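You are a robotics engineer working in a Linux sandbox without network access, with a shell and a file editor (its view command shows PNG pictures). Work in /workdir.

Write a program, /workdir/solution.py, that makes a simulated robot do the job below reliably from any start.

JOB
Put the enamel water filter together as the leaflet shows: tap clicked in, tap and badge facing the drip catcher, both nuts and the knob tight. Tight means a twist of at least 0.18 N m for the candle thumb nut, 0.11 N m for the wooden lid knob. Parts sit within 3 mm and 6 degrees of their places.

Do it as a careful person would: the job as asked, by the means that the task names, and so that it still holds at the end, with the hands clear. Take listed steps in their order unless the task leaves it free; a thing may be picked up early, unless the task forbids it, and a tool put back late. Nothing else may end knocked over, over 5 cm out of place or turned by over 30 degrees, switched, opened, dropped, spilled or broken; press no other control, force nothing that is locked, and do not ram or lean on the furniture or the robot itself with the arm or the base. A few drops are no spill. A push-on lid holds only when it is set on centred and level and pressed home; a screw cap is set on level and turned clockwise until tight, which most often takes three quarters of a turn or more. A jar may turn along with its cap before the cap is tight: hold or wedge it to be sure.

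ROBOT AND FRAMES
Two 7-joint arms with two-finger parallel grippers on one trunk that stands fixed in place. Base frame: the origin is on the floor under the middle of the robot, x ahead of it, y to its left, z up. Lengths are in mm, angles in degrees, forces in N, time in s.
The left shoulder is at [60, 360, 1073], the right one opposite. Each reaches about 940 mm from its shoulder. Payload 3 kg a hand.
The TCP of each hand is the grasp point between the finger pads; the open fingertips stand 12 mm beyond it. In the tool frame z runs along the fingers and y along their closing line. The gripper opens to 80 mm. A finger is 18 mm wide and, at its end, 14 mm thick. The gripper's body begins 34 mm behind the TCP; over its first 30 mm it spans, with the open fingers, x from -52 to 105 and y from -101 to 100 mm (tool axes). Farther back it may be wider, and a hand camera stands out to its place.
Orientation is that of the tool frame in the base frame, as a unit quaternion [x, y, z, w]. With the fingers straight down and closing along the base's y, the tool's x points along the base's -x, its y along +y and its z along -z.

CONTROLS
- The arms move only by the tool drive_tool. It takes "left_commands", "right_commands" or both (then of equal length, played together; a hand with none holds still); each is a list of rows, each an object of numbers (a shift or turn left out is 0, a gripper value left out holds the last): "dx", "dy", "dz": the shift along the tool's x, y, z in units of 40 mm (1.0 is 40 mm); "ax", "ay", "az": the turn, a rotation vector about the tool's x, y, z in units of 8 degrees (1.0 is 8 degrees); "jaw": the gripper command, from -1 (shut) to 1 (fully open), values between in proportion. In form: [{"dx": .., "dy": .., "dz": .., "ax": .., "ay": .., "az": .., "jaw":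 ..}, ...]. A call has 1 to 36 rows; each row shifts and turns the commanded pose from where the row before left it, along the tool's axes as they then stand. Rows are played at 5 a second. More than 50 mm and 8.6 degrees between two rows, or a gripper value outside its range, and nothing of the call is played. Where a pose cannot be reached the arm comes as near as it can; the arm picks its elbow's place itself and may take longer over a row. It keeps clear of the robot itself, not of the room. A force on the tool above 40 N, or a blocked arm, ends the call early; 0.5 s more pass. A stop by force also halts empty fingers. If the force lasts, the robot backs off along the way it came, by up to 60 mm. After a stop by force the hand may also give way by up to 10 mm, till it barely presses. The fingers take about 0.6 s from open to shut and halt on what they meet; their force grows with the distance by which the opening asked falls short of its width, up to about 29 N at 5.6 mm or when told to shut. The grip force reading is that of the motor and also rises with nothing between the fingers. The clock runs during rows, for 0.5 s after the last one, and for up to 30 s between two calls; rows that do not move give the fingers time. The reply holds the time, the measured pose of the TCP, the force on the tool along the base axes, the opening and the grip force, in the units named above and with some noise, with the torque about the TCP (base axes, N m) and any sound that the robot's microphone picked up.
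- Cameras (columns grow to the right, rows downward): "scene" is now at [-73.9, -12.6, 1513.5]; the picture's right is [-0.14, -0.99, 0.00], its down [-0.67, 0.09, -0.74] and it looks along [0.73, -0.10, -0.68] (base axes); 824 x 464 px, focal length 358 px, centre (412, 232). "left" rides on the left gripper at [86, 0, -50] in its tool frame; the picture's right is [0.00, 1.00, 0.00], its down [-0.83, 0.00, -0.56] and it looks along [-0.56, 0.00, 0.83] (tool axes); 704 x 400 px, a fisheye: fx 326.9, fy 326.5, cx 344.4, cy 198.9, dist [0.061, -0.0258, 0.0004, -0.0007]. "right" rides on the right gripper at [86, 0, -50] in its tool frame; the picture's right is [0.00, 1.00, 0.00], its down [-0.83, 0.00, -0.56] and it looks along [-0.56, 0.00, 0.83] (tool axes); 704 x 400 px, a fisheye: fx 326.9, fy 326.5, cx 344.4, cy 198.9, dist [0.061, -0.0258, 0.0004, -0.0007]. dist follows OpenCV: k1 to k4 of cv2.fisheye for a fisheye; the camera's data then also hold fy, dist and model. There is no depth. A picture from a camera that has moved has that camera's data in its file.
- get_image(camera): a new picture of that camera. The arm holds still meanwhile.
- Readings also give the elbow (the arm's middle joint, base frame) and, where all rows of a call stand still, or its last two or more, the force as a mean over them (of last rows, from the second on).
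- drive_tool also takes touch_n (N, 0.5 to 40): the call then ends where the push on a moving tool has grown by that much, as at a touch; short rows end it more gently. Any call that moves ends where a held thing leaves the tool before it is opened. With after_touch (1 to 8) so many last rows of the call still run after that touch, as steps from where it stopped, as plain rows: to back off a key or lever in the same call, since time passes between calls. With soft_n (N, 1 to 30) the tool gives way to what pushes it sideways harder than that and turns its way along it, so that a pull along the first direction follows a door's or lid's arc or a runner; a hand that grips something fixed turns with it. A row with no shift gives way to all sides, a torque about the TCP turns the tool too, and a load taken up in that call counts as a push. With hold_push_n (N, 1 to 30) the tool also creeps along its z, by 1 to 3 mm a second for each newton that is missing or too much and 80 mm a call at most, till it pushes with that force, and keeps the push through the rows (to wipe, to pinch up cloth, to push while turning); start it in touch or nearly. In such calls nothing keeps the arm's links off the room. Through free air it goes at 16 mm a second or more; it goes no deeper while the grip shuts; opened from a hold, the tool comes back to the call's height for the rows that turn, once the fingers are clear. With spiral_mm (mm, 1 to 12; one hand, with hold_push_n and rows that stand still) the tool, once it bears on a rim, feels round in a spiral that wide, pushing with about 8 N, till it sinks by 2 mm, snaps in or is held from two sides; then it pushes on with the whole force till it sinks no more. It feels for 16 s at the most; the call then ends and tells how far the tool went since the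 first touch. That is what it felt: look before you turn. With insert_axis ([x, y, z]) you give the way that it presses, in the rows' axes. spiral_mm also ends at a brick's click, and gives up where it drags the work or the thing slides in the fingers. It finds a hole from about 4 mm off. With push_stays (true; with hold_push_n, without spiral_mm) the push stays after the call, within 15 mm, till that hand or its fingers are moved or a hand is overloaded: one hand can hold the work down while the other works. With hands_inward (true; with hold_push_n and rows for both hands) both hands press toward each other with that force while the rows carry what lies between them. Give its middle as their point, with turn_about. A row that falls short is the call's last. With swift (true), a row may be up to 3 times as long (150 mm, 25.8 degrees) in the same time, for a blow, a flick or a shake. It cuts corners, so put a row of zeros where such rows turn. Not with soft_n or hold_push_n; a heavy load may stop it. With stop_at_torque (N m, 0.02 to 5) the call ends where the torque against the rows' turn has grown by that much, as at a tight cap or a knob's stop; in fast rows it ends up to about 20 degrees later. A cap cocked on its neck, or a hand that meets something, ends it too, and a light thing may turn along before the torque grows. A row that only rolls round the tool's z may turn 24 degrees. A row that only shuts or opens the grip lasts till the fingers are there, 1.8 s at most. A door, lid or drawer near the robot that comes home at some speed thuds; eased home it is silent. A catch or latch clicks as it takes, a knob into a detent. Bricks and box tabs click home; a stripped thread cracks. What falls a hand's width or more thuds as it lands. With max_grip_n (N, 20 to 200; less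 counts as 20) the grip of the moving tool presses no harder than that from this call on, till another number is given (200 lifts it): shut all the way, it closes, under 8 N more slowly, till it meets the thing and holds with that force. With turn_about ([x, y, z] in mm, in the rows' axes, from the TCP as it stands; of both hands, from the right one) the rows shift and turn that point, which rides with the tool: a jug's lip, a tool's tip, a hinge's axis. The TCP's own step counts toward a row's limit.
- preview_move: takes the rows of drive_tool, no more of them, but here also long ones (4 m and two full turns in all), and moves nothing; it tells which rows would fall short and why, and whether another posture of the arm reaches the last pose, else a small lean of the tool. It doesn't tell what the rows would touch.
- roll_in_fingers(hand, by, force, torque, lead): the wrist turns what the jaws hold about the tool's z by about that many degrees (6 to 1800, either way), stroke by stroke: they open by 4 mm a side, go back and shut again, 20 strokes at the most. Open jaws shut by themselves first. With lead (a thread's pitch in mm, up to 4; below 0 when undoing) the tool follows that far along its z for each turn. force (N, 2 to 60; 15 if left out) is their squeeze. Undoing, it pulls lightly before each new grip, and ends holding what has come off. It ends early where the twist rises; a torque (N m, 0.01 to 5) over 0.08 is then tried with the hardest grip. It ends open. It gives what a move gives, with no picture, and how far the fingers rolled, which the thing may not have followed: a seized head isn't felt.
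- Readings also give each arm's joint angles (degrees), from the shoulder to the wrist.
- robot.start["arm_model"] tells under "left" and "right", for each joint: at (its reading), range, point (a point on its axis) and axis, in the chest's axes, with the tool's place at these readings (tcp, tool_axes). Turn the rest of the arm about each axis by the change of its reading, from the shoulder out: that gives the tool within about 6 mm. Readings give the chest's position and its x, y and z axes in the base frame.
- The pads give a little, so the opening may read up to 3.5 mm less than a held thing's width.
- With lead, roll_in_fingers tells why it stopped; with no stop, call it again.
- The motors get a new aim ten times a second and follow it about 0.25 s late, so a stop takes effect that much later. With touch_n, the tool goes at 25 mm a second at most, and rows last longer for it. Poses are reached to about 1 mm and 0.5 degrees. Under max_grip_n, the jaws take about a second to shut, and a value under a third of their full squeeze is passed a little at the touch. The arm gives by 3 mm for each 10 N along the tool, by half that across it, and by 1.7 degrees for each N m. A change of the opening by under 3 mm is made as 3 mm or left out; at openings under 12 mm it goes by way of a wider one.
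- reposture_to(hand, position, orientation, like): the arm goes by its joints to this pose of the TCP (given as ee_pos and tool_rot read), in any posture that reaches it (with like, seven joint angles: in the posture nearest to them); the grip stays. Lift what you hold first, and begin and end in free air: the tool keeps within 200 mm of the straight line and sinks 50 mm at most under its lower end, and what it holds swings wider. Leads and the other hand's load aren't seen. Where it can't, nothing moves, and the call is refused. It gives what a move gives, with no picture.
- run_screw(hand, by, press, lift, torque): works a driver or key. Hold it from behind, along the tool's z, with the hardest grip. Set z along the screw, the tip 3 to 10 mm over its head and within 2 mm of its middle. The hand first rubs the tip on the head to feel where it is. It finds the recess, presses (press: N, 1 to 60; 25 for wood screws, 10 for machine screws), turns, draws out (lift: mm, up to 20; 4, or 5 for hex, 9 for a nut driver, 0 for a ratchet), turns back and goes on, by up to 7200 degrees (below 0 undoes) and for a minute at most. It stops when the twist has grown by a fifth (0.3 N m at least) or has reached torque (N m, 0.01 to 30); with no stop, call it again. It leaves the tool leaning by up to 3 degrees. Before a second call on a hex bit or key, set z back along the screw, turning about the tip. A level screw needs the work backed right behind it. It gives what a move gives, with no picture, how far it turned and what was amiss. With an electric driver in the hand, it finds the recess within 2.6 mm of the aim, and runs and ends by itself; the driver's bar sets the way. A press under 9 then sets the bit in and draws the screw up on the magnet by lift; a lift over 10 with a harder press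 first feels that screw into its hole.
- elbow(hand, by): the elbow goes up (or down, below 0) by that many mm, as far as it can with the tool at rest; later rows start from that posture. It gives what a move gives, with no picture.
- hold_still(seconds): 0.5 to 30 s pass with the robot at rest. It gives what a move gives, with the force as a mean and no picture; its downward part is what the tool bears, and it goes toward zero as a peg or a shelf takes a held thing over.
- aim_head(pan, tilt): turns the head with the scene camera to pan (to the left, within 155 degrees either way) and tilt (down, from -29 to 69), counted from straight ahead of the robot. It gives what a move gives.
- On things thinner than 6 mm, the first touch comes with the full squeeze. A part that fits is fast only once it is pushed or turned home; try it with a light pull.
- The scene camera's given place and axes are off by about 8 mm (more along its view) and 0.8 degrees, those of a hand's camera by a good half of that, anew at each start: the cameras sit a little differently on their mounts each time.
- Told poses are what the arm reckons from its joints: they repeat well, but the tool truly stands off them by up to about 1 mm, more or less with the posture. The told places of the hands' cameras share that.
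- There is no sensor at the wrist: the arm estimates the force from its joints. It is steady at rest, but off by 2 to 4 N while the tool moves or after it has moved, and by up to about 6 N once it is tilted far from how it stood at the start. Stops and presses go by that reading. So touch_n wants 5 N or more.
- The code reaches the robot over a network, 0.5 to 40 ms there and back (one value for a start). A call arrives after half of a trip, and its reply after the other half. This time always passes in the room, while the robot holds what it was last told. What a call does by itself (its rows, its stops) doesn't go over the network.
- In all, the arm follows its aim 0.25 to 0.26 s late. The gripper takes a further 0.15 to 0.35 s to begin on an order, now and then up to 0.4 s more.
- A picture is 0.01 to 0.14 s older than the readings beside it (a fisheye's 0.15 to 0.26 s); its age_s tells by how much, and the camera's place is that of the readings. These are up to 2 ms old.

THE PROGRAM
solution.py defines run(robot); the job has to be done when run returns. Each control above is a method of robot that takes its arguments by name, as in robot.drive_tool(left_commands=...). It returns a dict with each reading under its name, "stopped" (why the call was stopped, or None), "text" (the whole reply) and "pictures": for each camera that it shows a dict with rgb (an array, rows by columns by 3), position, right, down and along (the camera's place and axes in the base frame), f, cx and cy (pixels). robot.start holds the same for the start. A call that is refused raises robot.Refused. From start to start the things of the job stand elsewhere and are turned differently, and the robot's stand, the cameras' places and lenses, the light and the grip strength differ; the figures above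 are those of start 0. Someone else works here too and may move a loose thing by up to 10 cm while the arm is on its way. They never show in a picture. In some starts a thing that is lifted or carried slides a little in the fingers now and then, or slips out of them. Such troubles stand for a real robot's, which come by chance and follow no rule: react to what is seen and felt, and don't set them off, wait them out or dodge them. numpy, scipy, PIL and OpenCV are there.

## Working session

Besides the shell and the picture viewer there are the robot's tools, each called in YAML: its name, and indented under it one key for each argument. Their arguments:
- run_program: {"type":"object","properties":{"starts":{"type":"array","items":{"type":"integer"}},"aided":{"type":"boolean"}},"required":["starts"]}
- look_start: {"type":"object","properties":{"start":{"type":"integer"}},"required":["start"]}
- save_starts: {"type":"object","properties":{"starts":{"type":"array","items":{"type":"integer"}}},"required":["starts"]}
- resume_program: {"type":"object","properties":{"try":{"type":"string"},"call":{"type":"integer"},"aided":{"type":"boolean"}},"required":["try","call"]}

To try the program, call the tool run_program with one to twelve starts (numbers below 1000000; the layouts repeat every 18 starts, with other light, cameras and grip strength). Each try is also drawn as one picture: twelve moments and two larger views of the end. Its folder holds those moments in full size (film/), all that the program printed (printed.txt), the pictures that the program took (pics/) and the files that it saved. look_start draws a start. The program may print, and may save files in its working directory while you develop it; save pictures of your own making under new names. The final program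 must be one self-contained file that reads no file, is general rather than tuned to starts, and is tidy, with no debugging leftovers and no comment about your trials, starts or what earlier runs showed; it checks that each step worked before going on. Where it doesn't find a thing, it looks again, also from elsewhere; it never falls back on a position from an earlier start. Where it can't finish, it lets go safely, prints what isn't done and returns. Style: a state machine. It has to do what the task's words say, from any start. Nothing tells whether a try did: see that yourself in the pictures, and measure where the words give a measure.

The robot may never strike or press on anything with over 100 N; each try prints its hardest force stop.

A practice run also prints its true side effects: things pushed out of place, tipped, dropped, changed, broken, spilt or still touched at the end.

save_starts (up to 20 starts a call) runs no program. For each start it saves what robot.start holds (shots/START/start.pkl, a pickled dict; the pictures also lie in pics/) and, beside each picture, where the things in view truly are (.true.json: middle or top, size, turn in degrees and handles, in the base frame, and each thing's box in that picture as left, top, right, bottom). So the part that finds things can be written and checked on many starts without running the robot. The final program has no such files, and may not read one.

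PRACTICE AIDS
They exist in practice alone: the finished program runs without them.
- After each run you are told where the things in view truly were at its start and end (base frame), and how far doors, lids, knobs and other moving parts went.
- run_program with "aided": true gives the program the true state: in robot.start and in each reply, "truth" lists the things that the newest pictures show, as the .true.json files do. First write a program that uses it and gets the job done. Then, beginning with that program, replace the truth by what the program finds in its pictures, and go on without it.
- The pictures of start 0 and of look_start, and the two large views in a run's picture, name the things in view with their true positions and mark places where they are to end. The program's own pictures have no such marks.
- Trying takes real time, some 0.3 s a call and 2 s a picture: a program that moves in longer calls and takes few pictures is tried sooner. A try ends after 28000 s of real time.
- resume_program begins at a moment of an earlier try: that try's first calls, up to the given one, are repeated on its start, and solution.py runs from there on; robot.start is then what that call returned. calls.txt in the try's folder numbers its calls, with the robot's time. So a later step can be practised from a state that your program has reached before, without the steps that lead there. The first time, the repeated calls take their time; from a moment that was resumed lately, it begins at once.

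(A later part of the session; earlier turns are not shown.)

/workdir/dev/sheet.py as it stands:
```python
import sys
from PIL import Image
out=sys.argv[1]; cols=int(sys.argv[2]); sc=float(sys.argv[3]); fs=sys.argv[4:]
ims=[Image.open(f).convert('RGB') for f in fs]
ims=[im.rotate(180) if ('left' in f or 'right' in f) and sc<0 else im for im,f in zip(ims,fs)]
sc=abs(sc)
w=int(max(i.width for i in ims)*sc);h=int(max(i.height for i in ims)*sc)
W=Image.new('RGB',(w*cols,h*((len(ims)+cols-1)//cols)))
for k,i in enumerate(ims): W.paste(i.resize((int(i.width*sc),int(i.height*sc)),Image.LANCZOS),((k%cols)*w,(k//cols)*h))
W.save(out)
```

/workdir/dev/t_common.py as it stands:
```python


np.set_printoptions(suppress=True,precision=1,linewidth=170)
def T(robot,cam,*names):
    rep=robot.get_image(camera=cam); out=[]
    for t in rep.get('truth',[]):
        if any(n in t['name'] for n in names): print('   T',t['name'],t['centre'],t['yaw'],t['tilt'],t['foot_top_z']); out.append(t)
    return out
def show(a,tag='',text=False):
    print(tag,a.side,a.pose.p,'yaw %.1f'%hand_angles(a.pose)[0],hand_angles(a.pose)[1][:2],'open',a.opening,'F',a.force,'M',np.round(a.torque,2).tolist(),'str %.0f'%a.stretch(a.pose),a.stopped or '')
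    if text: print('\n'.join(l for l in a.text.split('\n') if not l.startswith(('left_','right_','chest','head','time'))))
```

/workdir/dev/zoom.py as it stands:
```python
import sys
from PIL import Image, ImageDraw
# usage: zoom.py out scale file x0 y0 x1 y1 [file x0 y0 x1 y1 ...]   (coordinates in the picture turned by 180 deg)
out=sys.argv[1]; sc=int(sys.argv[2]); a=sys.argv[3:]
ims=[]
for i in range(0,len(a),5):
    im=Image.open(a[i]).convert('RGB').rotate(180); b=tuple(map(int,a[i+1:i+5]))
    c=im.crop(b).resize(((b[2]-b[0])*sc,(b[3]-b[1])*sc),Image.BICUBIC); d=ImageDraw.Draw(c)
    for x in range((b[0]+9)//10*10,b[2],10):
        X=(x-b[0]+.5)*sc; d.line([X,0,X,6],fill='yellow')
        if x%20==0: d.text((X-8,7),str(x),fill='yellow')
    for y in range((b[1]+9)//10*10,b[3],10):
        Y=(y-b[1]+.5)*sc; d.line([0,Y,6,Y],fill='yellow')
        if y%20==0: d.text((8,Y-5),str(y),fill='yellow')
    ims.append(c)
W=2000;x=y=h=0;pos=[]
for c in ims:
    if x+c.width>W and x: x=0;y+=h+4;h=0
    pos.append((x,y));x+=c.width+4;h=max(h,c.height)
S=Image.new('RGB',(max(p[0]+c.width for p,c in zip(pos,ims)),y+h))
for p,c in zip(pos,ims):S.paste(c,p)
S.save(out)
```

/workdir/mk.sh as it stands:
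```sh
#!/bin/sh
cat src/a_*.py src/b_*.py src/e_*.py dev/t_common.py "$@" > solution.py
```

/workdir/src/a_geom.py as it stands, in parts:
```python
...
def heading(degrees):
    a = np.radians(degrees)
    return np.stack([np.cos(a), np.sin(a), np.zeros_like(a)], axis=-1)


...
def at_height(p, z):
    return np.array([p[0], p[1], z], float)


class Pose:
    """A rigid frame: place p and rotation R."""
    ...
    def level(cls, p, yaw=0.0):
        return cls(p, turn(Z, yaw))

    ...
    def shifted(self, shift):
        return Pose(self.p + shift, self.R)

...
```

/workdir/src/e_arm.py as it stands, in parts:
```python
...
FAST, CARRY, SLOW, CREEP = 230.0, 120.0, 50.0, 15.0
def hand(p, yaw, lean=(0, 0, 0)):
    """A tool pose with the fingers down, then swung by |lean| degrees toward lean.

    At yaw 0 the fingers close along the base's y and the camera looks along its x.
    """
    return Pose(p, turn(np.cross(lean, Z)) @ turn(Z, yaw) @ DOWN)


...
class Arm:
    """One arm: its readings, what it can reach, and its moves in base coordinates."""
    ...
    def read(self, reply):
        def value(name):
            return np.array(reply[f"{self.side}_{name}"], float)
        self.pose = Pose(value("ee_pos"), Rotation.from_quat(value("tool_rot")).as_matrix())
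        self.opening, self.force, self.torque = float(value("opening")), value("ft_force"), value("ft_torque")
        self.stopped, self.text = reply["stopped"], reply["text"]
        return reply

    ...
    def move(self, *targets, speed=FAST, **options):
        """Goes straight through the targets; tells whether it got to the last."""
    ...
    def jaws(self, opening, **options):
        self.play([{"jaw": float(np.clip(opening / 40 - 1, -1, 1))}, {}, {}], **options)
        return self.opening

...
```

View /workdir/pics/o.png

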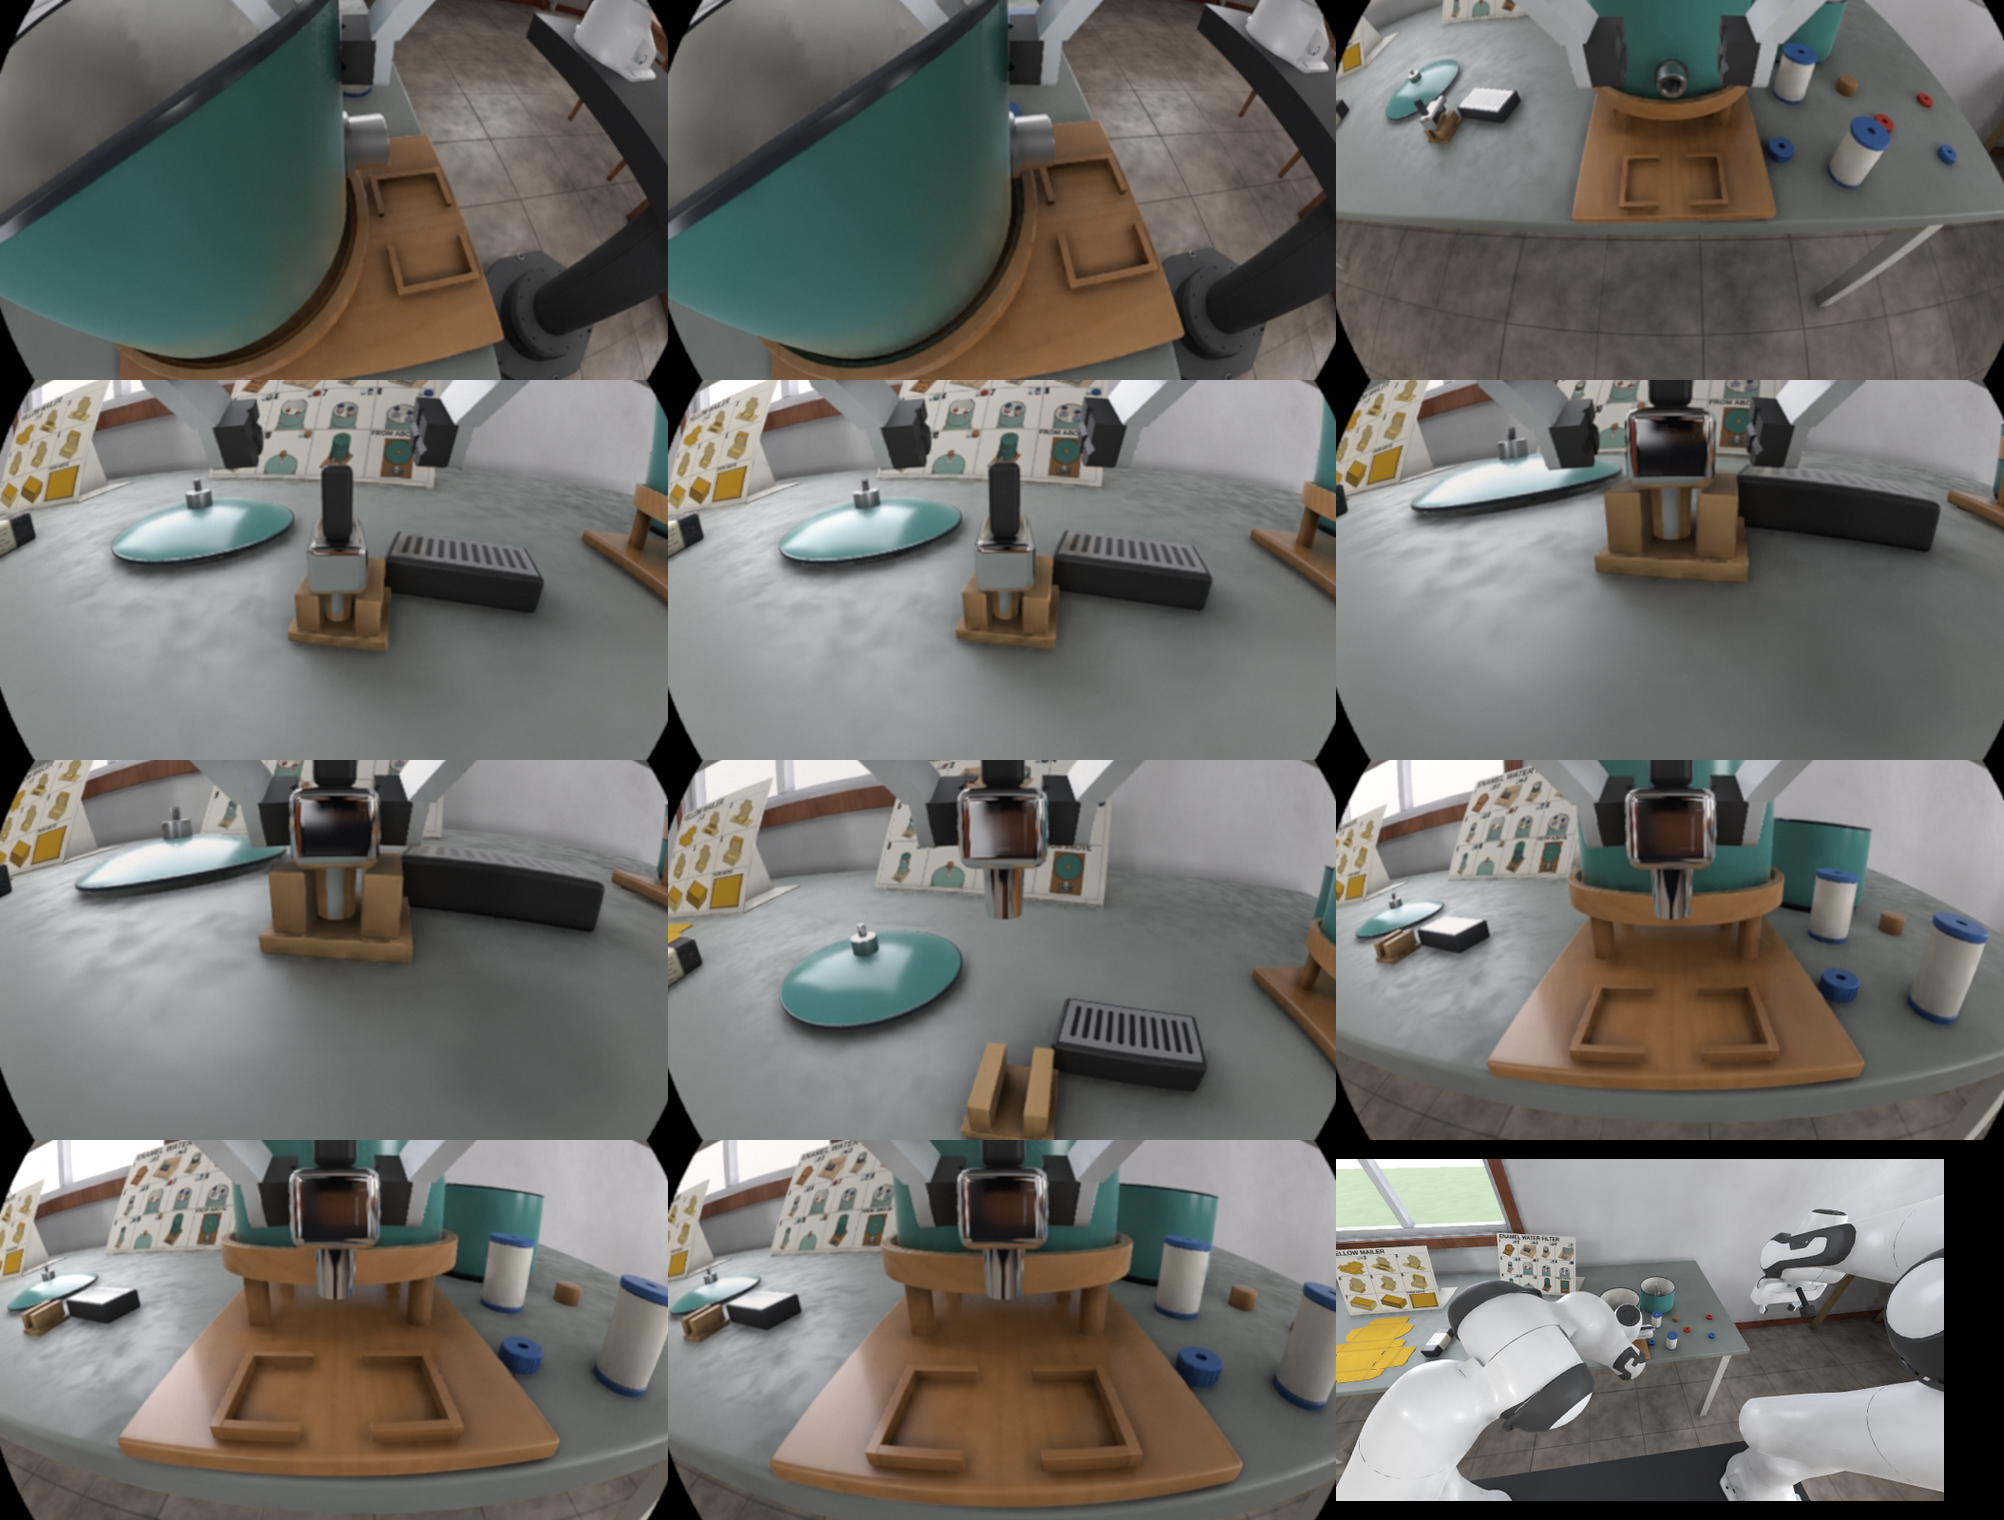

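```bash
cd /workdir; cat > dev/t5.py <<'E'
def P(t,dyaw=90): return Pose.level(at_height(t['centre'],t['foot_top_z'][0]),t['yaw']+dyaw)
def run(robot):
    L,R=Arm(robot,'left'),Arm(robot,'right')
    R.move(hand([600,-330,950],70,heading(70)*15)); T(robot,'right','tank','push-in')
    R.move(hand([600,-220,900],70,heading(70)*15)); T(robot,'right','tank','push-in'); show(R,'r',True)
    u=heading(2)
    for k in range(14):
        L.move(L.aim.shifted(u*2.5),speed=10); show(L,'push%d'%k)
        print([l for l in L.text.split('\n') if 'sound' in l or 'click' in l])
        if k%2: T(robot,'right','tank','push-in','stand')
E
./mk.sh dev/t5.py
```

```text
(no output)
```

resume_program:
  try: "runs/011_start3"
  call: 103
  aided: true

```text
start 3: the program ran to its end; ended at 154 s after 25 calls; force stops 0; side effects: wf tap is still touched; picture: runs/012_start3/film.png
truly, at the start (base frame, mm): oak filter stand middle [749.0, -21.0, 767.0], turned -86.0 degrees; drip catcher middle [644.0, 161.0, 741.0], turned -108.0 degrees; enamel tank middle [867.0, 218.0, 790.0], turned -79.0 degrees; enamel top chamber middle [886.0, -240.0, 790.0], turned -1.0 degrees; candle seal middle [680.0, -347.0, 735.0], turned 58.0 degrees; filter candle middle [733.0, -210.0, 766.0], turned -129.0 degrees; candle seal middle [753.0, -481.0, 735.0], turned 164.0 degrees; filter candle middle [592.0, -249.0, 766.0], turned 36.0 degrees; enamel lid middle [799.0, 433.0, 755.0], turned 178.0 degrees; push-in tap middle [682.0, 292.0, 772.0], turned -95.0 degrees; candle thumb nut middle [619.0, -171.0, 737.0], turned -117.0 degrees; candle thumb nut middle [626.0, -448.0, 737.0], turned 77.0 degrees; wooden lid knob middle [755.0, -311.0, 741.0], turned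 12.0 degrees; tap rest middle [674.0, 293.0, 742.0], turned -95.0 degrees
truly, at the end (base frame, mm): oak filter stand middle [679.0, -44.0, 767.0], turned -88.0 degrees; drip catcher middle [712.0, 225.0, 741.0], turned -104.0 degrees; enamel tank middle [724.0, -43.0, 857.0], turned -88.0 degrees; enamel top chamber middle [886.0, -240.0, 790.0], turned -1.0 degrees; candle seal middle [680.0, -347.0, 735.0], turned 58.0 degrees; filter candle middle [733.0, -210.0, 766.0], turned -129.0 degrees; candle seal middle [753.0, -481.0, 735.0], turned 164.0 degrees; filter candle middle [592.0, -249.0, 766.0], turned 36.0 degrees; enamel lid middle [799.0, 433.0, 755.0], turned 178.0 degrees; push-in tap middle [605.0, -48.0, 838.0], turned -88.0 degrees; candle thumb nut middle [619.0, -171.0, 737.0], turned -117.0 degrees; candle thumb nut middle [626.0, -448.0, 737.0], turned 77.0 degrees; wooden lid knob middle [755.0, -311.0, 741.0], turned 12.0 degrees; tap rest middle [674.0, 293.0, 742.0], turned -95.0 degrees
w 1.9 [30.1  1.1] open 23.8 F [-1.   1.7 -0.1] M [-0.09, -0.18, -0.09] str 502 
[]
push3 left [571.6 -47.8 837.9] yaw 1.9 [30.1  1.1] open 23.8 F [-1.3  0.9 -0.3] M [-0.05, -0.2, -0.08] str 504 
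[]
   T oak filter stand [671.0, -44.0, 767.0] -88.0 0 [730.0, 804.0]
   T enamel tank [715.0, -43.0, 856.0] -88.0 0 [796.0, 916.0]
   T push-in tap [583.0, -48.0, 838.0] -88.0 90 [805.0, 871.0]
push4 left [573.7 -48.4 837.8] yaw 1.9 [30.   1.2] open 23.8 F [-3.1  1.9 -1.6] M [-0.13, -0.16, -0.09] str 506 
[]
push5 left [577.2 -48.  838.4] yaw 1.9 [30.   1.1] open 23.8 F [-1.3  1.3 -3.5] M [-0.11, -0.09, -0.15] str 508 
[]
   T oak filter stand [671.0, -44.0, 767.0] -88.0 0 [730.0, 804.0]
   T enamel tank [715.0, -43.0, 856.0] -88.0 0 [796.0, 917.0]
   T push-in tap [589.0, -48.0, 838.0] -88.0 90 [805.0, 871.0]
push6 left [579.2 -47.8 838.2] yaw 1.9 [30.   1.1] open 23.8 F [-2.6  1.3 -3.5] M [-0.12, -0.18, -0.22] str 509 
[]
push7 left [582.3 -47.  838.2] yaw 1.9 [30.1  1.1] open 23.8 F [ 0.   1.9 -2.6] M [-0.2, -0.15, -0.13] str 511 
[]
   T oak filter stand [671.0, -44.0, 767.0] -88.0 0 [730.0, 804.0]
   T enamel tank [715.0, -43.0, 856.0] -88.0 0 [796.0, 917.0]
   T push-in tap [594.0, -47.0, 838.0] -88.0 90 [805.0, 872.0]
push8 left [584.  -47.9 838.1] yaw 1.9 [30.   1.1] open 23.8 F [-2.4  1.7 -2.7] M [-0.14, -0.14, -0.06] str 513 
[]
push9 left [584.3 -48.3 838.2] yaw 1.8 [30.  1.] open 23.8 F [-7.3  2.6 -1.4] M [-0.2, -0.06, -0.1] str 513 
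[]
   T oak filter stand [671.0, -44.0, 767.0] -88.0 0 [730.0, 804.0]
   T enamel tank [715.0, -43.0, 856.0] -88.0 0 [796.0, 917.0]
   T push-in tap [596.0, -48.0, 838.0] -88.0 90 [805.0, 871.0]
push10 left [586.2 -48.5 838.4] yaw 1.8 [30.  1.] open 23.8 F [-7.9  1.9 -1.5] M [-0.08, -0.01, -0.11] str 515 
[]
push11 left [588.2 -48.1 838.6] yaw 1.7 [30.  1.] open 23.8 F [-8.   2.1 -1.3] M [-0.17, -0.03, -0.13] str 516 
[]
   T oak filter stand [674.0, -44.0, 767.0] -88.0 0 [730.0, 804.0]
   T enamel tank [719.0, -43.0, 857.0] -88.0 0 [796.0, 918.0]
   T push-in tap [600.0, -48.0, 839.0] -88.0 90 [806.0, 872.0]
push12 left [591.3 -47.9 838.3] yaw 1.7 [30.  1.] open 23.8 F [-9.1  1.7 -1.4] M [-0.2, -0.18, -0.16] str 518 
[]
push13 left [593.4 -47.8 837.9] yaw 1.7 [30.  1.] open 23.8 F [-9.6  1.3 -2.2] M [-0.08, -0.34, -0.13] str 519 
[]
   T oak filter stand [679.0, -44.0, 767.0] -88.0 0 [730.0, 804.0]
   T enamel tank [724.0, -43.0, 857.0] -88.0 0 [796.0, 917.0]
   T push-in tap [605.0, -48.0, 838.0] -88.0 90 [805.0, 871.0]
```

```bash
cd /workdir; cat runs/012_start3/printed.txt | cut -c1-150;  ls runs/012_start3/pics | grep png | tr '\n' ' '; python dev/sheet.py pics/o.png 3 -0.95 $(ls runs/012_start3/pics/*right.png | tail -9)
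```

```text
   T enamel tank [715.0, -43.0, 856.0] -88.0 0 [796.0, 916.0]
   T push-in tap [573.0, -48.0, 838.0] -88.0 90 [805.0, 871.0]
   T enamel tank [715.0, -43.0, 856.0] -88.0 0 [796.0, 916.0]
   T push-in tap [573.0, -48.0, 838.0] -88.0 90 [805.0, 871.0]
r right [ 599.2 -219.3  900. ] yaw 70.2 [ 5.1 13.9] open 79.9 F [-0.1 -1.4  0.4] M [0.09, -0.05, 0.04] str 442 
right joints allow a turn about the tool's z of: [210.0, -190.0]
stops so far: 1, the hardest at 40 N
push0 left [563.9 -48.7 837.7] yaw 1.9 [30.1  1.1] open 23.8 F [ 0.4  1.7 -1.3] M [0.07, -0.21, -0.09] str 499 
[]
push1 left [566.9 -48.2 837.6] yaw 1.9 [30.1  1.1] open 23.8 F [ 0.2  0.6 -1. ] M [0.04, -0.14, -0.03] str 501 
[]
   T oak filter stand [671.0, -44.0, 767.0] -88.0 0 [730.0, 804.0]
   T enamel tank [715.0, -43.0, 856.0] -88.0 0 [796.0, 916.0]
   T push-in tap [578.0, -48.0, 838.0] -88.0 90 [805.0, 871.0]
push2 left [568.9 -48.2 838.5] yaw 1.9 [30.1  1.1] open 23.8 F [-1.   1.7 -0.1] M [-0.09, -0.18, -0.09] str 502 
[]
push3 left [571.6 -47.8 837.9] yaw 1.9 [30.1  1.1] open 23.8 F [-1.3  0.9 -0.3] M [-0.05, -0.2, -0.08] str 504 
[]
   T oak filter stand [671.0, -44.0, 767.0] -88.0 0 [730.0, 804.0]
   T enamel tank [715.0, -43.0, 856.0] -88.0 0 [796.0, 916.0]
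   T push-in tap [583.0, -48.0, 838.0] -88.0 90 [805.0, 871.0]
push4 left [573.7 -48.4 837.8] yaw 1.9 [30.   1.2] open 23.8 F [-3.1  1.9 -1.6] M [-0.13, -0.16, -0.09] str 506 
[]
push5 left [577.2 -48.  838.4] yaw 1.9 [30.   1.1] open 23.8 F [-1.3  1.3 -3.5] M [-0.11, -0.09, -0.15] str 508 
[]
   T oak filter stand [671.0, -44.0, 767.0] -88.0 0 [730.0, 804.0]
   T enamel tank [715.0, -43.0, 856.0] -88.0 0 [796.0, 917.0]
   T push-in tap [589.0, -48.0, 838.0] -88.0 90 [805.0, 871.0]
push6 left [579.2 -47.8 838.2] yaw 1.9 [30.   1.1] open 23.8 F [-2.6  1.3 -3.5] M [-0.12, -0.18, -0.22] str 509 
[]
push7 left [582.3 -47.  838.2] yaw 1.9 [30.1  1.1] open 23.8 F [ 0.   1.9 -2.6] M [-0.2, -0.15, -0.13] str 511 
[]
   T oak filter stand [671.0, -44.0, 767.0] -88.0 0 [730.0, 804.0]
   T enamel tank [715.0, -43.0, 856.0] -88.0 0 [796.0, 917.0]
   T push-in tap [594.0, -47.0, 838.0] -88.0 90 [805.0, 872.0]
push8 left [584.  -47.9 838.1] yaw 1.9 [30.   1.1] open 23.8 F [-2.4  1.7 -2.7] M [-0.14, -0.14, -0.06] str 513 
[]
push9 left [584.3 -48.3 838.2] yaw 1.8 [30.  1.] open 23.8 F [-7.3  2.6 -1.4] M [-0.2, -0.06, -0.1] str 513 
[]
   T oak filter stand [671.0, -44.0, 767.0] -88.0 0 [730.0, 804.0]
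   T enamel tank [715.0, -43.0, 856.0] -88.0 0 [796.0, 917.0]
   T push-in tap [596.0, -48.0, 838.0] -88.0 90 [805.0, 871.0]
push10 left [586.2 -48.5 838.4] yaw 1.8 [30.  1.] open 23.8 F [-7.9  1.9 -1.5] M [-0.08, -0.01, -0.11] str 515 
[]
push11 left [588.2 -48.1 838.6] yaw 1.7 [30.  1.] open 23.8 F [-8.   2.1 -1.3] M [-0.17, -0.03, -0.13] str 516 
[]
   T oak filter stand [674.0, -44.0, 767.0] -88.0 0 [730.0, 804.0]
   T enamel tank [719.0, -43.0, 857.0] -88.0 0 [796.0, 918.0]
   T push-in tap [600.0, -48.0, 839.0] -88.0 90 [806.0, 872.0]
push12 left [591.3 -47.9 838.3] yaw 1.7 [30.  1.] open 23.8 F [-9.1  1.7 -1.4] M [-0.2, -0.18, -0.16] str 518 
[]
push13 left [593.4 -47.8 837.9] yaw 1.7 [30.  1.] open 23.8 F [-9.6  1.3 -2.2] M [-0.08, -0.34, -0.13] str 519 
[]
   T oak filter stand [679.0, -44.0, 767.0] -88.0 0 [730.0, 804.0]
   T enamel tank [724.0, -43.0, 857.0] -88.0 0 [796.0, 917.0]
   T push-in tap [605.0, -48.0, 838.0] -88.0 90 [805.0, 871.0]
126_left.png 128_right.png 130_right.png 134_right.png 137_right.png 140_right.png 144_right.png 147_right.png 150_right.png 153_right.png 
```

View /workdir/pics/o.png

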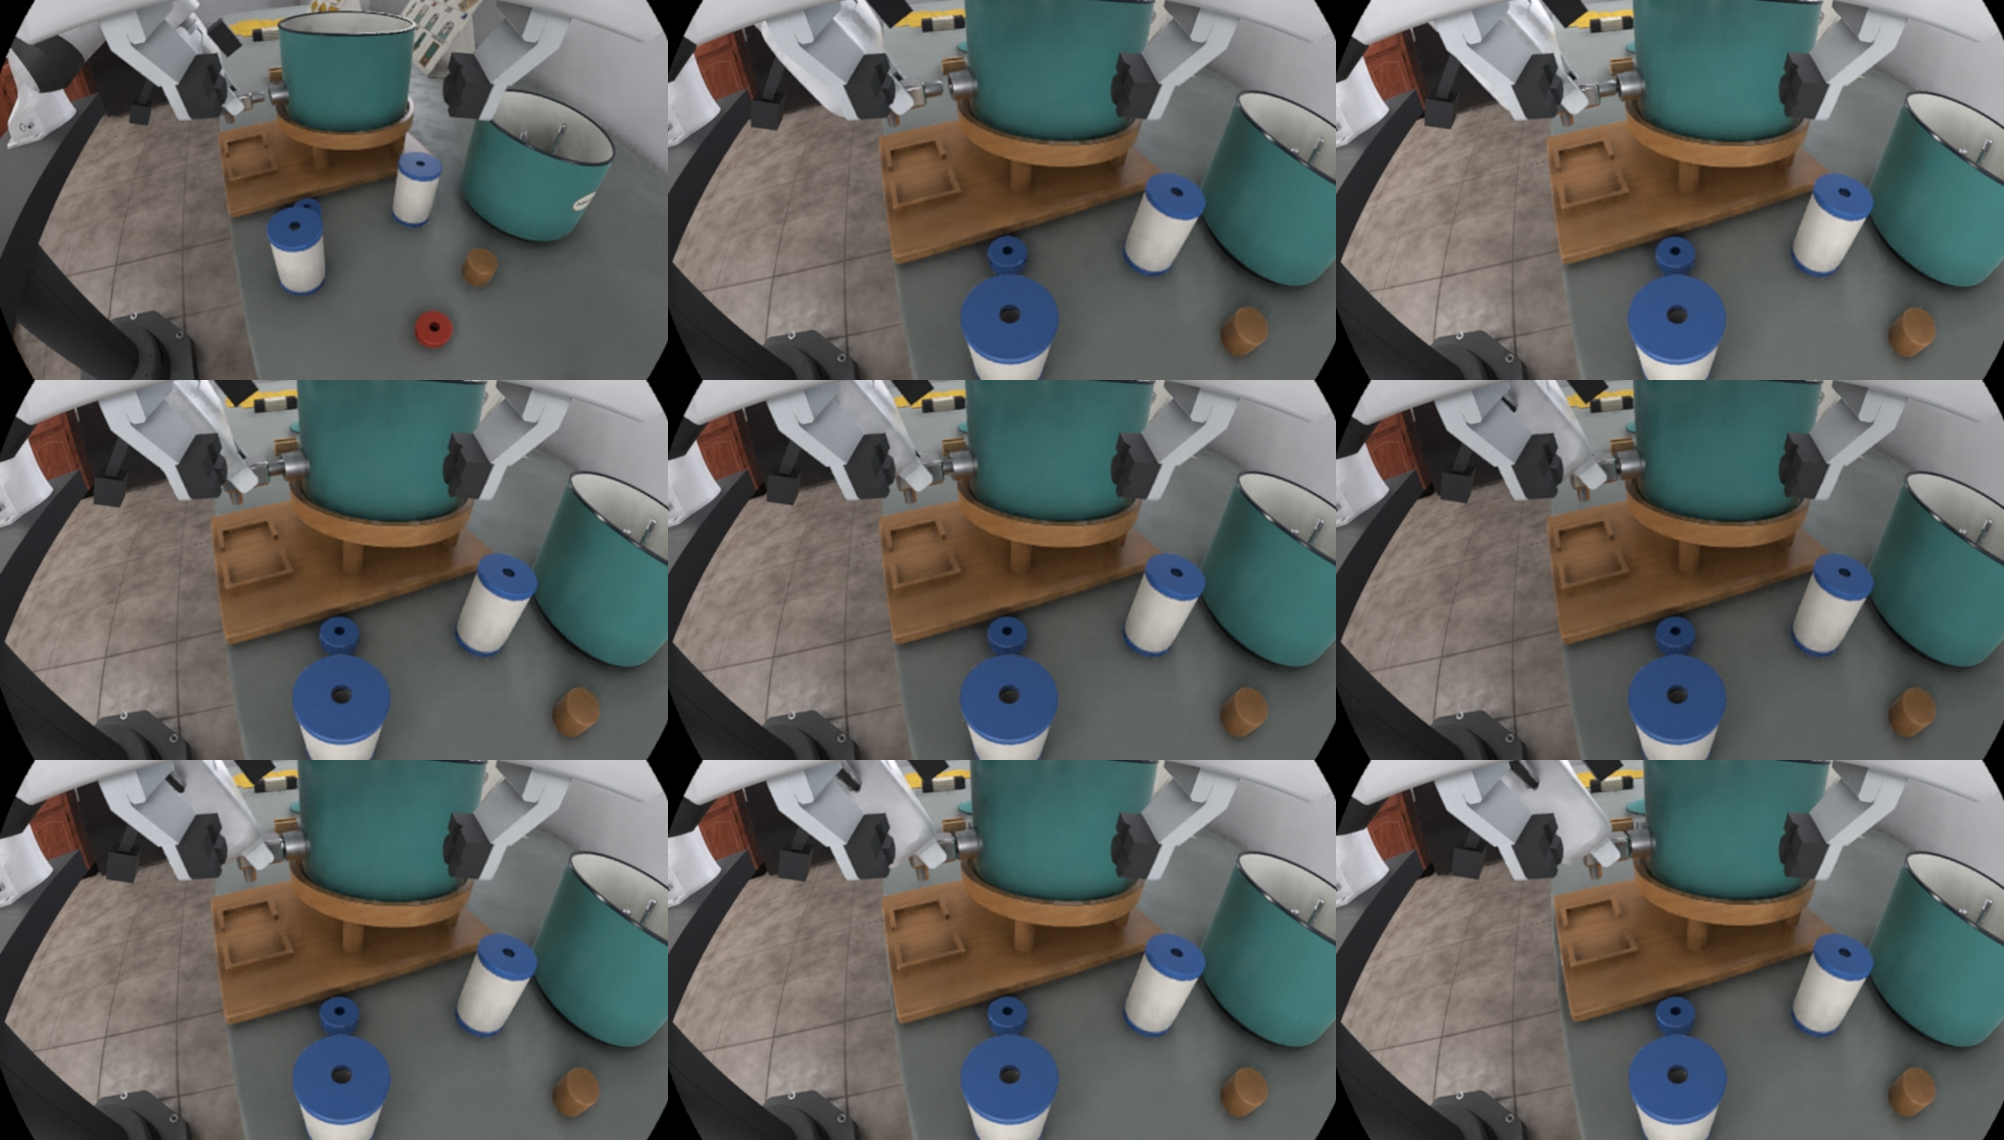

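```bash
cd /workdir; cat > dev/t6.py <<'E'
def P(t,dyaw=90): return Pose.level(at_height(t['centre'],t['foot_top_z'][0]),t['yaw']+dyaw)
def run(robot):
    L,R=Arm(robot,'left'),Arm(robot,'right')
    K=Pose.level([715,-43,796],2)
    R.jaws(30)
    g=hand(K.p+heading(-25)*83.5+Z*100,65)
    R.move(hand([600,-330,1000],65)); R.move(g.shifted(Z*70)); show(R,'over',True); T(robot,'right','tank')
    R.move(g,speed=CREEP,touch_n=8); show(R,'down',True); R.jaws(0); show(R,'grip')
    u=heading(2)
    L.move(L.aim.shifted(u*20),speed=10); show(L,'in')
    for k in range(10):
        L.move(L.aim.shifted(u*2),speed=10); show(L,'push%d'%k); R.read(robot.hold_still(seconds=0.5)); show(R)
        print([l for l in L.text.split('\n') if 'sound' in l or 'click' in l])
        T(robot,'left','tank','push-in','stand')
        if L.force[0]<-30: break
E
./mk.sh dev/t6.py
```

```text
(no output)
```

resume_program:
  try: "runs/011_start3"
  call: 103
  aided: true

```text
start 3: the program ran to its end; ended at 172 s after 37 calls; force stops 0; side effects: wf tank is still touched; wf tap is still touched; picture: runs/013_start3/film.png
truly, at the start (base frame, mm): oak filter stand middle [749.0, -21.0, 767.0], turned -86.0 degrees; drip catcher middle [644.0, 161.0, 741.0], turned -108.0 degrees; enamel tank middle [867.0, 218.0, 790.0], turned -79.0 degrees; enamel top chamber middle [886.0, -240.0, 790.0], turned -1.0 degrees; candle seal middle [680.0, -347.0, 735.0], turned 58.0 degrees; filter candle middle [733.0, -210.0, 766.0], turned -129.0 degrees; candle seal middle [753.0, -481.0, 735.0], turned 164.0 degrees; filter candle middle [592.0, -249.0, 766.0], turned 36.0 degrees; enamel lid middle [799.0, 433.0, 755.0], turned 178.0 degrees; push-in tap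 middle [682.0, 292.0, 772.0], turned -95.0 degrees; candle thumb nut middle [619.0, -171.0, 737.0], turned -117.0 degrees; candle thumb nut middle [626.0, -448.0, 737.0], turned 77.0 degrees; wooden lid knob middle [755.0, -311.0, 741.0], turned 12.0 degrees; tap rest middle [674.0, 293.0, 742.0], turned -95.0 degrees
truly, at the end (base frame, mm): oak filter stand middle [678.0, -47.0, 767.0], turned -89.0 degrees; drip catcher middle [712.0, 225.0, 741.0], turned -104.0 degrees; enamel tank middle [722.0, -46.0, 857.0], turned -89.0 degrees; enamel top chamber middle [886.0, -240.0, 790.0], turned -1.0 degrees; candle seal middle [680.0, -347.0, 735.0], turned 58.0 degrees; filter candle middle [733.0, -210.0, 766.0], turned -129.0 degrees; candle seal middle [753.0, -481.0, 735.0], turned 164.0 degrees; filter candle middle [592.0, -249.0, 766.0], turned 36.0 degrees; enamel lid middle [799.0, 433.0, 755.0], turned 178.0 degrees; push-in tap middle [604.0, -48.0, 836.0], turned -89.0 degrees; candle thumb nut middle [619.0, -171.0, 737.0], turned -117.0 degrees; candle thumb nut middle [626.0, -448.0, 737.0], turned 77.0 degrees; wooden lid knob middle [755.0, -311.0, 741.0], turned 12.0 degrees; tap rest middle [674.0, 293.0, 742.0], turned -95.0 degrees
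push4 left [586.6 -48.2 836.9] yaw 1.7 [29.9  1.1] open 23.8 F [-15.1   4.1  -1.7] M [0.07, -0.22, -0.08] str 515 
 right [792.5 -79.  896.8] yaw 65.5 [0.4 0.1] open 3.8 F [ 3.9 -2.4  0.1] M [-0.07, -0.3, 0.29] str 696 
[]
   T oak filter stand [672.0, -45.0, 767.0] -88.0 0 [730.0, 804.0]
   T enamel tank [717.0, -43.0, 856.0] -88.0 0 [796.0, 917.0]
   T push-in tap [598.0, -48.0, 837.0] -88.0 90 [804.0, 870.0]
push5 left [588.5 -47.7 836.8] yaw 1.5 [30.1  1.2] open 23.8 F [-14.8   5.9  -1. ] M [0.0, -0.08, -0.19] str 516 
 right [793.4 -79.8 897. ] yaw 65.4 [ 0.4 -0. ] open 3.8 F [ 7.8 -2.6 -0.1] M [-0.13, -0.31, 0.25] str 696 
[]
   T oak filter stand [674.0, -45.0, 767.0] -88.0 0 [730.0, 804.0]
   T enamel tank [718.0, -44.0, 857.0] -88.0 0 [796.0, 917.0]
   T push-in tap [600.0, -47.0, 837.0] -88.0 90 [804.0, 870.0]
push6 left [589.5 -48.2 836.4] yaw 1.5 [30.1  1.2] open 23.8 F [-16.8   6.8  -1.8] M [-0.02, -0.04, -0.15] str 517 
 right [794.2 -80.3 897. ] yaw 65.3 [ 0.4 -0. ] open 3.8 F [10.1 -2.6 -0.1] M [-0.12, -0.33, 0.21] str 697 
[]
   T oak filter stand [674.0, -46.0, 767.0] -88.0 0 [730.0, 804.0]
   T enamel tank [719.0, -44.0, 857.0] -88.0 0 [796.0, 917.0]
   T push-in tap [601.0, -48.0, 837.0] -88.0 90 [803.0, 870.0]
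push7 left [590.2 -48.2 836.5] yaw 1.4 [30.1  1.1] open 23.8 F [-20.6   5.2  -3. ] M [0.11, -0.19, -0.12] str 517 
 right [794.8 -80.5 897.6] yaw 65.3 [0.5 0.1] open 3.8 F [12.3 -2.6 -0.4] M [-0.14, -0.35, 0.16] str 697 
[]
   T oak filter stand [675.0, -46.0, 767.0] -88.0 0 [730.0, 804.0]
   T enamel tank [720.0, -45.0, 857.0] -89.0 1 [796.0, 918.0]
   T push-in tap [602.0, -48.0, 837.0] -88.0 90 [803.0, 870.0]
push8 left [591.2 -48.3 836.2] yaw 1.4 [30.1  1.1] open 23.8 F [-24.1   6.2  -2.4] M [0.0, -0.48, -0.11] str 518 
 right [795.8 -81.  898.1] yaw 65.3 [ 0.8 -0. ] open 3.8 F [15.2 -2.6 -0.6] M [-0.26, -0.44, 0.17] str 697 
[]
   T oak filter stand [676.0, -46.0, 767.0] -88.0 0 [730.0, 804.0]
   T enamel tank [721.0, -45.0, 857.0] -89.0 1 [796.0, 918.0]
   T push-in tap [603.0, -48.0, 837.0] -89.0 91 [803.0, 870.0]
push9 left [592.5 -48.4 836. ] yaw 1.3 [30.3  1. ] open 23.8 F [-26.4   6.    0.7] M [-0.11, -0.45, -0.2] str 519 
 right [796.5 -81.7 898.9] yaw 65.3 [0.9 0. ] open 3.8 F [17.3 -3.4  0.5] M [-0.18, -0.32, 0.15] str 697 
[]
   T oak filter stand [678.0, -47.0, 767.0] -89.0 0 [730.0, 804.0]
   T enamel tank [722.0, -46.0, 857.0] -89.0 1 [796.0, 919.0]
   T push-in tap [604.0, -48.0, 836.0] -89.0 91 [803.0, 870.0]
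```

```bash
cd /workdir; cat runs/013_start3/printed.txt | cut -c1-170 | head -48
```

```text
over right [791.  -77.8 965.4] yaw 64.9 [0. 0.] open 30.5 F [-0.5 -0.9 -0.6] M [0.01, -0.12, 0.08] str 703 
right joints allow a turn about the tool's z of: [170.0, -170.0]
stops so far: 1, the hardest at 40 N
   T enamel tank [715.0, -43.0, 856.0] -88.0 0 [796.0, 916.0]
down right [791.1 -78.1 895.8] yaw 65.0 [0.1 0.1] open 30.5 F [-0.3 -1.1  0.6] M [-0.06, -0.15, 0.03] str 696 
right joints allow a turn about the tool's z of: [170.0, -180.0]
stops so far: 1, the hardest at 40 N
grip right [790.6 -78.1 896. ] yaw 65.5 [0.1 0.1] open 3.8 F [-2.8 -1.6  1.6] M [-0.15, -0.11, 0.33] str 695 
in left [581.3 -47.2 837.5] yaw 1.9 [30.1  1.1] open 23.8 F [-0.3  3.3 -0.9] M [-0.06, -0.17, -0.15] str 510 
push0 left [583.3 -47.2 837.4] yaw 1.8 [30.1  1. ] open 23.8 F [-0.5  3.7 -1.6] M [-0.13, -0.17, -0.21] str 512 
 right [790.9 -78.5 896. ] yaw 65.5 [0.1 0.1] open 3.8 F [-3.2 -3.   1.5] M [-0.03, -0.1, 0.36] str 695 
[]
   T oak filter stand [671.0, -44.0, 767.0] -88.0 0 [730.0, 804.0]
   T enamel tank [715.0, -43.0, 856.0] -88.0 0 [796.0, 916.0]
   T push-in tap [595.0, -47.0, 837.0] -88.0 90 [804.0, 871.0]
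push1 left [584.1 -47.6 837.6] yaw 1.8 [30.1  1.2] open 23.8 F [-5.2  3.7 -1.6] M [-0.03, -0.24, -0.17] str 513 
 right [791.  -78.5 896.1] yaw 65.6 [0.1 0.1] open 3.8 F [-2.1 -3.1  1.1] M [-0.04, -0.08, 0.4] str 696 
[]
   T oak filter stand [671.0, -44.0, 767.0] -88.0 0 [730.0, 804.0]
   T enamel tank [715.0, -43.0, 856.0] -88.0 0 [796.0, 916.0]
   T push-in tap [596.0, -47.0, 837.0] -88.0 90 [804.0, 871.0]
push2 left [584.4 -47.8 837.8] yaw 1.8 [30.   1.2] open 23.8 F [-9.7  3.7 -2.5] M [-0.02, -0.29, -0.14] str 513 
 right [791.2 -78.3 896.3] yaw 65.6 [ 0.1 -0.1] open 3.8 F [ 0.1 -2.7  1.1] M [-0.07, -0.12, 0.4] str 696 
[]
   T oak filter stand [671.0, -44.0, 767.0] -88.0 0 [730.0, 804.0]
   T enamel tank [715.0, -43.0, 856.0] -88.0 0 [796.0, 916.0]
   T push-in tap [596.0, -48.0, 838.0] -88.0 90 [805.0, 871.0]
push3 left [586.3 -48.1 837.1] yaw 1.8 [29.9  1.2] open 23.8 F [-11.5   5.1  -2.4] M [0.0, -0.19, -0.14] str 515 
 right [792.3 -78.9 896.8] yaw 65.5 [0.4 0.1] open 3.8 F [ 2.7 -2.7  0.2] M [-0.05, -0.33, 0.28] str 696 
[]
   T oak filter stand [672.0, -45.0, 767.0] -88.0 0 [730.0, 804.0]
   T enamel tank [717.0, -43.0, 856.0] -88.0 0 [796.0, 917.0]
   T push-in tap [598.0, -48.0, 837.0] -88.0 90 [804.0, 870.0]
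push4 left [586.6 -48.2 836.9] yaw 1.7 [29.9  1.1] open 23.8 F [-15.1   4.1  -1.7] M [0.07, -0.22, -0.08] str 515 
 right [792.5 -79.  896.8] yaw 65.5 [0.4 0.1] open 3.8 F [ 3.9 -2.4  0.1] M [-0.07, -0.3, 0.29] str 696 
[]
   T oak filter stand [672.0, -45.0, 767.0] -88.0 0 [730.0, 804.0]
   T enamel tank [717.0, -43.0, 856.0] -88.0 0 [796.0, 917.0]
   T push-in tap [598.0, -48.0, 837.0] -88.0 90 [804.0, 870.0]
push5 left [588.5 -47.7 836.8] yaw 1.5 [30.1  1.2] open 23.8 F [-14.8   5.9  -1. ] M [0.0, -0.08, -0.19] str 516 
 right [793.4 -79.8 897. ] yaw 65.4 [ 0.4 -0. ] open 3.8 F [ 7.8 -2.6 -0.1] M [-0.13, -0.31, 0.25] str 696 
[]
   T oak filter stand [674.0, -45.0, 767.0] -88.0 0 [730.0, 804.0]
   T enamel tank [718.0, -44.0, 857.0] -88.0 0 [796.0, 917.0]
   T push-in tap [600.0, -47.0, 837.0] -88.0 90 [804.0, 870.0]
push6 left [589.5 -48.2 836.4] yaw 1.5 [30.1  1.2] open 23.8 F [-16.8   6.8  -1.8] M [-0.02, -0.04, -0.15] str 517 
 right [794.2 -80.3 897. ] yaw 65.3 [ 0.4 -0. ] open 3.8 F [10.1 -2.6 -0.1] M [-0.12, -0.33, 0.21] str 697 
[]
```

```bash
cd /workdir; tail -2 runs/013_start3/calls.txt; cat > dev/t7.py <<'E'
def run(robot):
    L,R=Arm(robot,'left'),Arm(robot,'right')
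    u=heading(1)
    L.aim=L.pose
    for k in range(5):
        L.move(L.aim.shifted(u*1.5),speed=10); show(L,'push%d'%k,True); R.read(robot.hold_still(seconds=0.5)); show(R)
        T(robot,'left','tank','push-in')
        if L.force[0]<-35: break
    T(robot,'right','tank')
E
./mk.sh dev/t7.py
```

```text
139 172.3 s hold_still
140 172.3 s get_image
```

resume_program:
  try: "runs/013_start3"
  call: 140
  aided: true

```text
start 3: the program ran to its end; ended at 182 s after 16 calls; force stops 0; side effects: wf tank is still touched; wf tap is still touched; picture: runs/014_start3/film.png
truly, at the start (base frame, mm): oak filter stand middle [749.0, -21.0, 767.0], turned -86.0 degrees; drip catcher middle [644.0, 161.0, 741.0], turned -108.0 degrees; enamel tank middle [867.0, 218.0, 790.0], turned -79.0 degrees; enamel top chamber middle [886.0, -240.0, 790.0], turned -1.0 degrees; candle seal middle [680.0, -347.0, 735.0], turned 58.0 degrees; filter candle middle [733.0, -210.0, 766.0], turned -129.0 degrees; candle seal middle [753.0, -481.0, 735.0], turned 164.0 degrees; filter candle middle [592.0, -249.0, 766.0], turned 36.0 degrees; enamel lid middle [799.0, 433.0, 755.0], turned 178.0 degrees; push-in tap middle [682.0, 292.0, 772.0], turned -95.0 degrees; candle thumb nut middle [619.0, -171.0, 737.0], turned -117.0 degrees; candle thumb nut middle [626.0, -448.0, 737.0], turned 77.0 degrees; wooden lid knob middle [755.0, -311.0, 741.0], turned 12.0 degrees; tap rest middle [674.0, 293.0, 742.0], turned -95.0 degrees
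truly, at the end (base frame, mm): oak filter stand middle [681.0, -48.0, 767.0], turned -89.0 degrees; drip catcher middle [712.0, 225.0, 741.0], turned -104.0 degrees; enamel tank middle [726.0, -47.0, 859.0], turned -89.0 degrees; enamel top chamber middle [886.0, -240.0, 790.0], turned -1.0 degrees; candle seal middle [680.0, -347.0, 735.0], turned 58.0 degrees; filter candle middle [733.0, -210.0, 766.0], turned -129.0 degrees; candle seal middle [753.0, -481.0, 735.0], turned 164.0 degrees; filter candle middle [592.0, -249.0, 766.0], turned 36.0 degrees; enamel lid middle [799.0, 433.0, 755.0], turned 178.0 degrees; push-in tap middle [608.0, -49.0, 836.0], turned -89.0 degrees; candle thumb nut middle [619.0, -171.0, 737.0], turned -117.0 degrees; candle thumb nut middle [626.0, -448.0, 737.0], turned 77.0 degrees; wooden lid knob middle [755.0, -311.0, 741.0], turned 12.0 degrees; tap rest middle [674.0, 293.0, 742.0], turned -95.0 degrees
push0 left [593.5 -48.6 836.2] yaw 1.3 [30.3  1. ] open 23.8 F [-29.4   7.3   0.2] M [0.06, -0.35, -0.21] str 520 
left joints allow a turn about the tool's z of: [300.0, -110.0]
stops so far: 1, the hardest at 40 N
 right [797.3 -82.1 899.2] yaw 65.1 [ 1.1 -0.1] open 3.8 F [18.6 -3.8  0.8] M [-0.24, -0.38, 0.13] str 697 
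   T enamel tank [723.0, -46.0, 858.0] -89.0 1 [796.0, 920.0]
   T push-in tap [605.0, -49.0, 836.0] -89.0 91 [803.0, 870.0]
push1 left [594.6 -49.1 835.9] yaw 1.3 [30.3  1. ] open 23.8 F [-31.1   7.4  -1.6] M [-0.11, -0.46, -0.07] str 521 
left joints allow a turn about the tool's z of: [300.0, -110.0]
stops so far: 1, the hardest at 40 N
 right [798.2 -82.5 900. ] yaw 65.1 [ 1.2 -0. ] open 3.8 F [20.6 -3.3  1.4] M [-0.33, -0.43, 0.1] str 697 
   T enamel tank [724.0, -46.0, 858.0] -89.0 1 [796.0, 921.0]
   T push-in tap [606.0, -49.0, 836.0] -89.0 91 [802.0, 870.0]
push2 left [595.3 -49.4 835.8] yaw 1.3 [30.5  0.9] open 23.8 F [-32.    5.9  -1.4] M [0.0, -0.55, -0.13] str 521 
left joints allow a turn about the tool's z of: [300.0, -110.0]
stops so far: 1, the hardest at 40 N
 right [798.4 -82.7 900.9] yaw 65.1 [ 1.5 -0.2] open 3.8 F [21.7 -3.9  1.9] M [-0.4, -0.41, 0.05] str 697 
   T enamel tank [724.0, -47.0, 859.0] -89.0 2 [796.0, 921.0]
   T push-in tap [607.0, -49.0, 836.0] -89.0 92 [802.0, 870.0]
push3 left [596.5 -49.2 835.5] yaw 1.2 [30.7  0.9] open 23.8 F [-33.3   7.2  -3.1] M [-0.18, -0.92, -0.22] str 522 
left joints allow a turn about the tool's z of: [300.0, -110.0]
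stops so far: 1, the hardest at 40 N
 right [799.2 -82.8 901.6] yaw 65.0 [ 1.6 -0.1] open 3.8 F [22.3 -3.8  2.7] M [-0.36, -0.58, 0.09] str 697 
   T enamel tank [725.0, -47.0, 859.0] -89.0 2 [796.0, 922.0]
   T push-in tap [608.0, -49.0, 836.0] -89.0 92 [802.0, 870.0]
push4 left [597.  -49.5 835.7] yaw 1.2 [30.8  0.9] open 23.8 F [-36.    7.1  -3.5] M [-0.05, -1.07, -0.22] str 522 
left joints allow a turn about the tool's z of: [300.0, -110.0]
stops so far: 1, the hardest at 40 N
 right [799.7 -83.  902. ] yaw 65.0 [ 1.7 -0.1] open 3.8 F [24.8 -3.5  2.1] M [-0.34, -0.61, 0.14] str 697 
   T enamel tank [726.0, -47.0, 859.0] -89.0 2 [796.0, 923.0]
   T push-in tap [608.0, -49.0, 836.0] -89.0 92 [802.0, 870.0]
   T enamel tank [726.0, -47.0, 859.0] -89.0 2 [796.0, 923.0]
```

```bash
cd /workdir; cat > dev/t7.py <<'E'
def extra(a):
    return [l for l in a.text.split('\n') if not l.startswith(('left','right','chest','head','time','stops'))]
def run(robot):
    L,R=Arm(robot,'left'),Arm(robot,'right')
    print(robot.start.keys())
    u=heading(1)
    L.aim=L.pose
    for k in range(12):
        L.move(L.aim.shifted(-u*2.5),speed=10); show(L,'pull%d'%k); print(extra(L))
        T(robot,'left','tank','push-in')
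        if L.force[0]>14: break
E
./mk.sh dev/t7.py; python dev/zoom.py pics/o.png 6 runs/012_start3/pics/134_right.png 220 50 340 140 runs/012_start3/pics/153_right.png 220 50 340 140 runs/004_start1/pics/033_left.png 250 50 470 320
```

```text
(no output)
```

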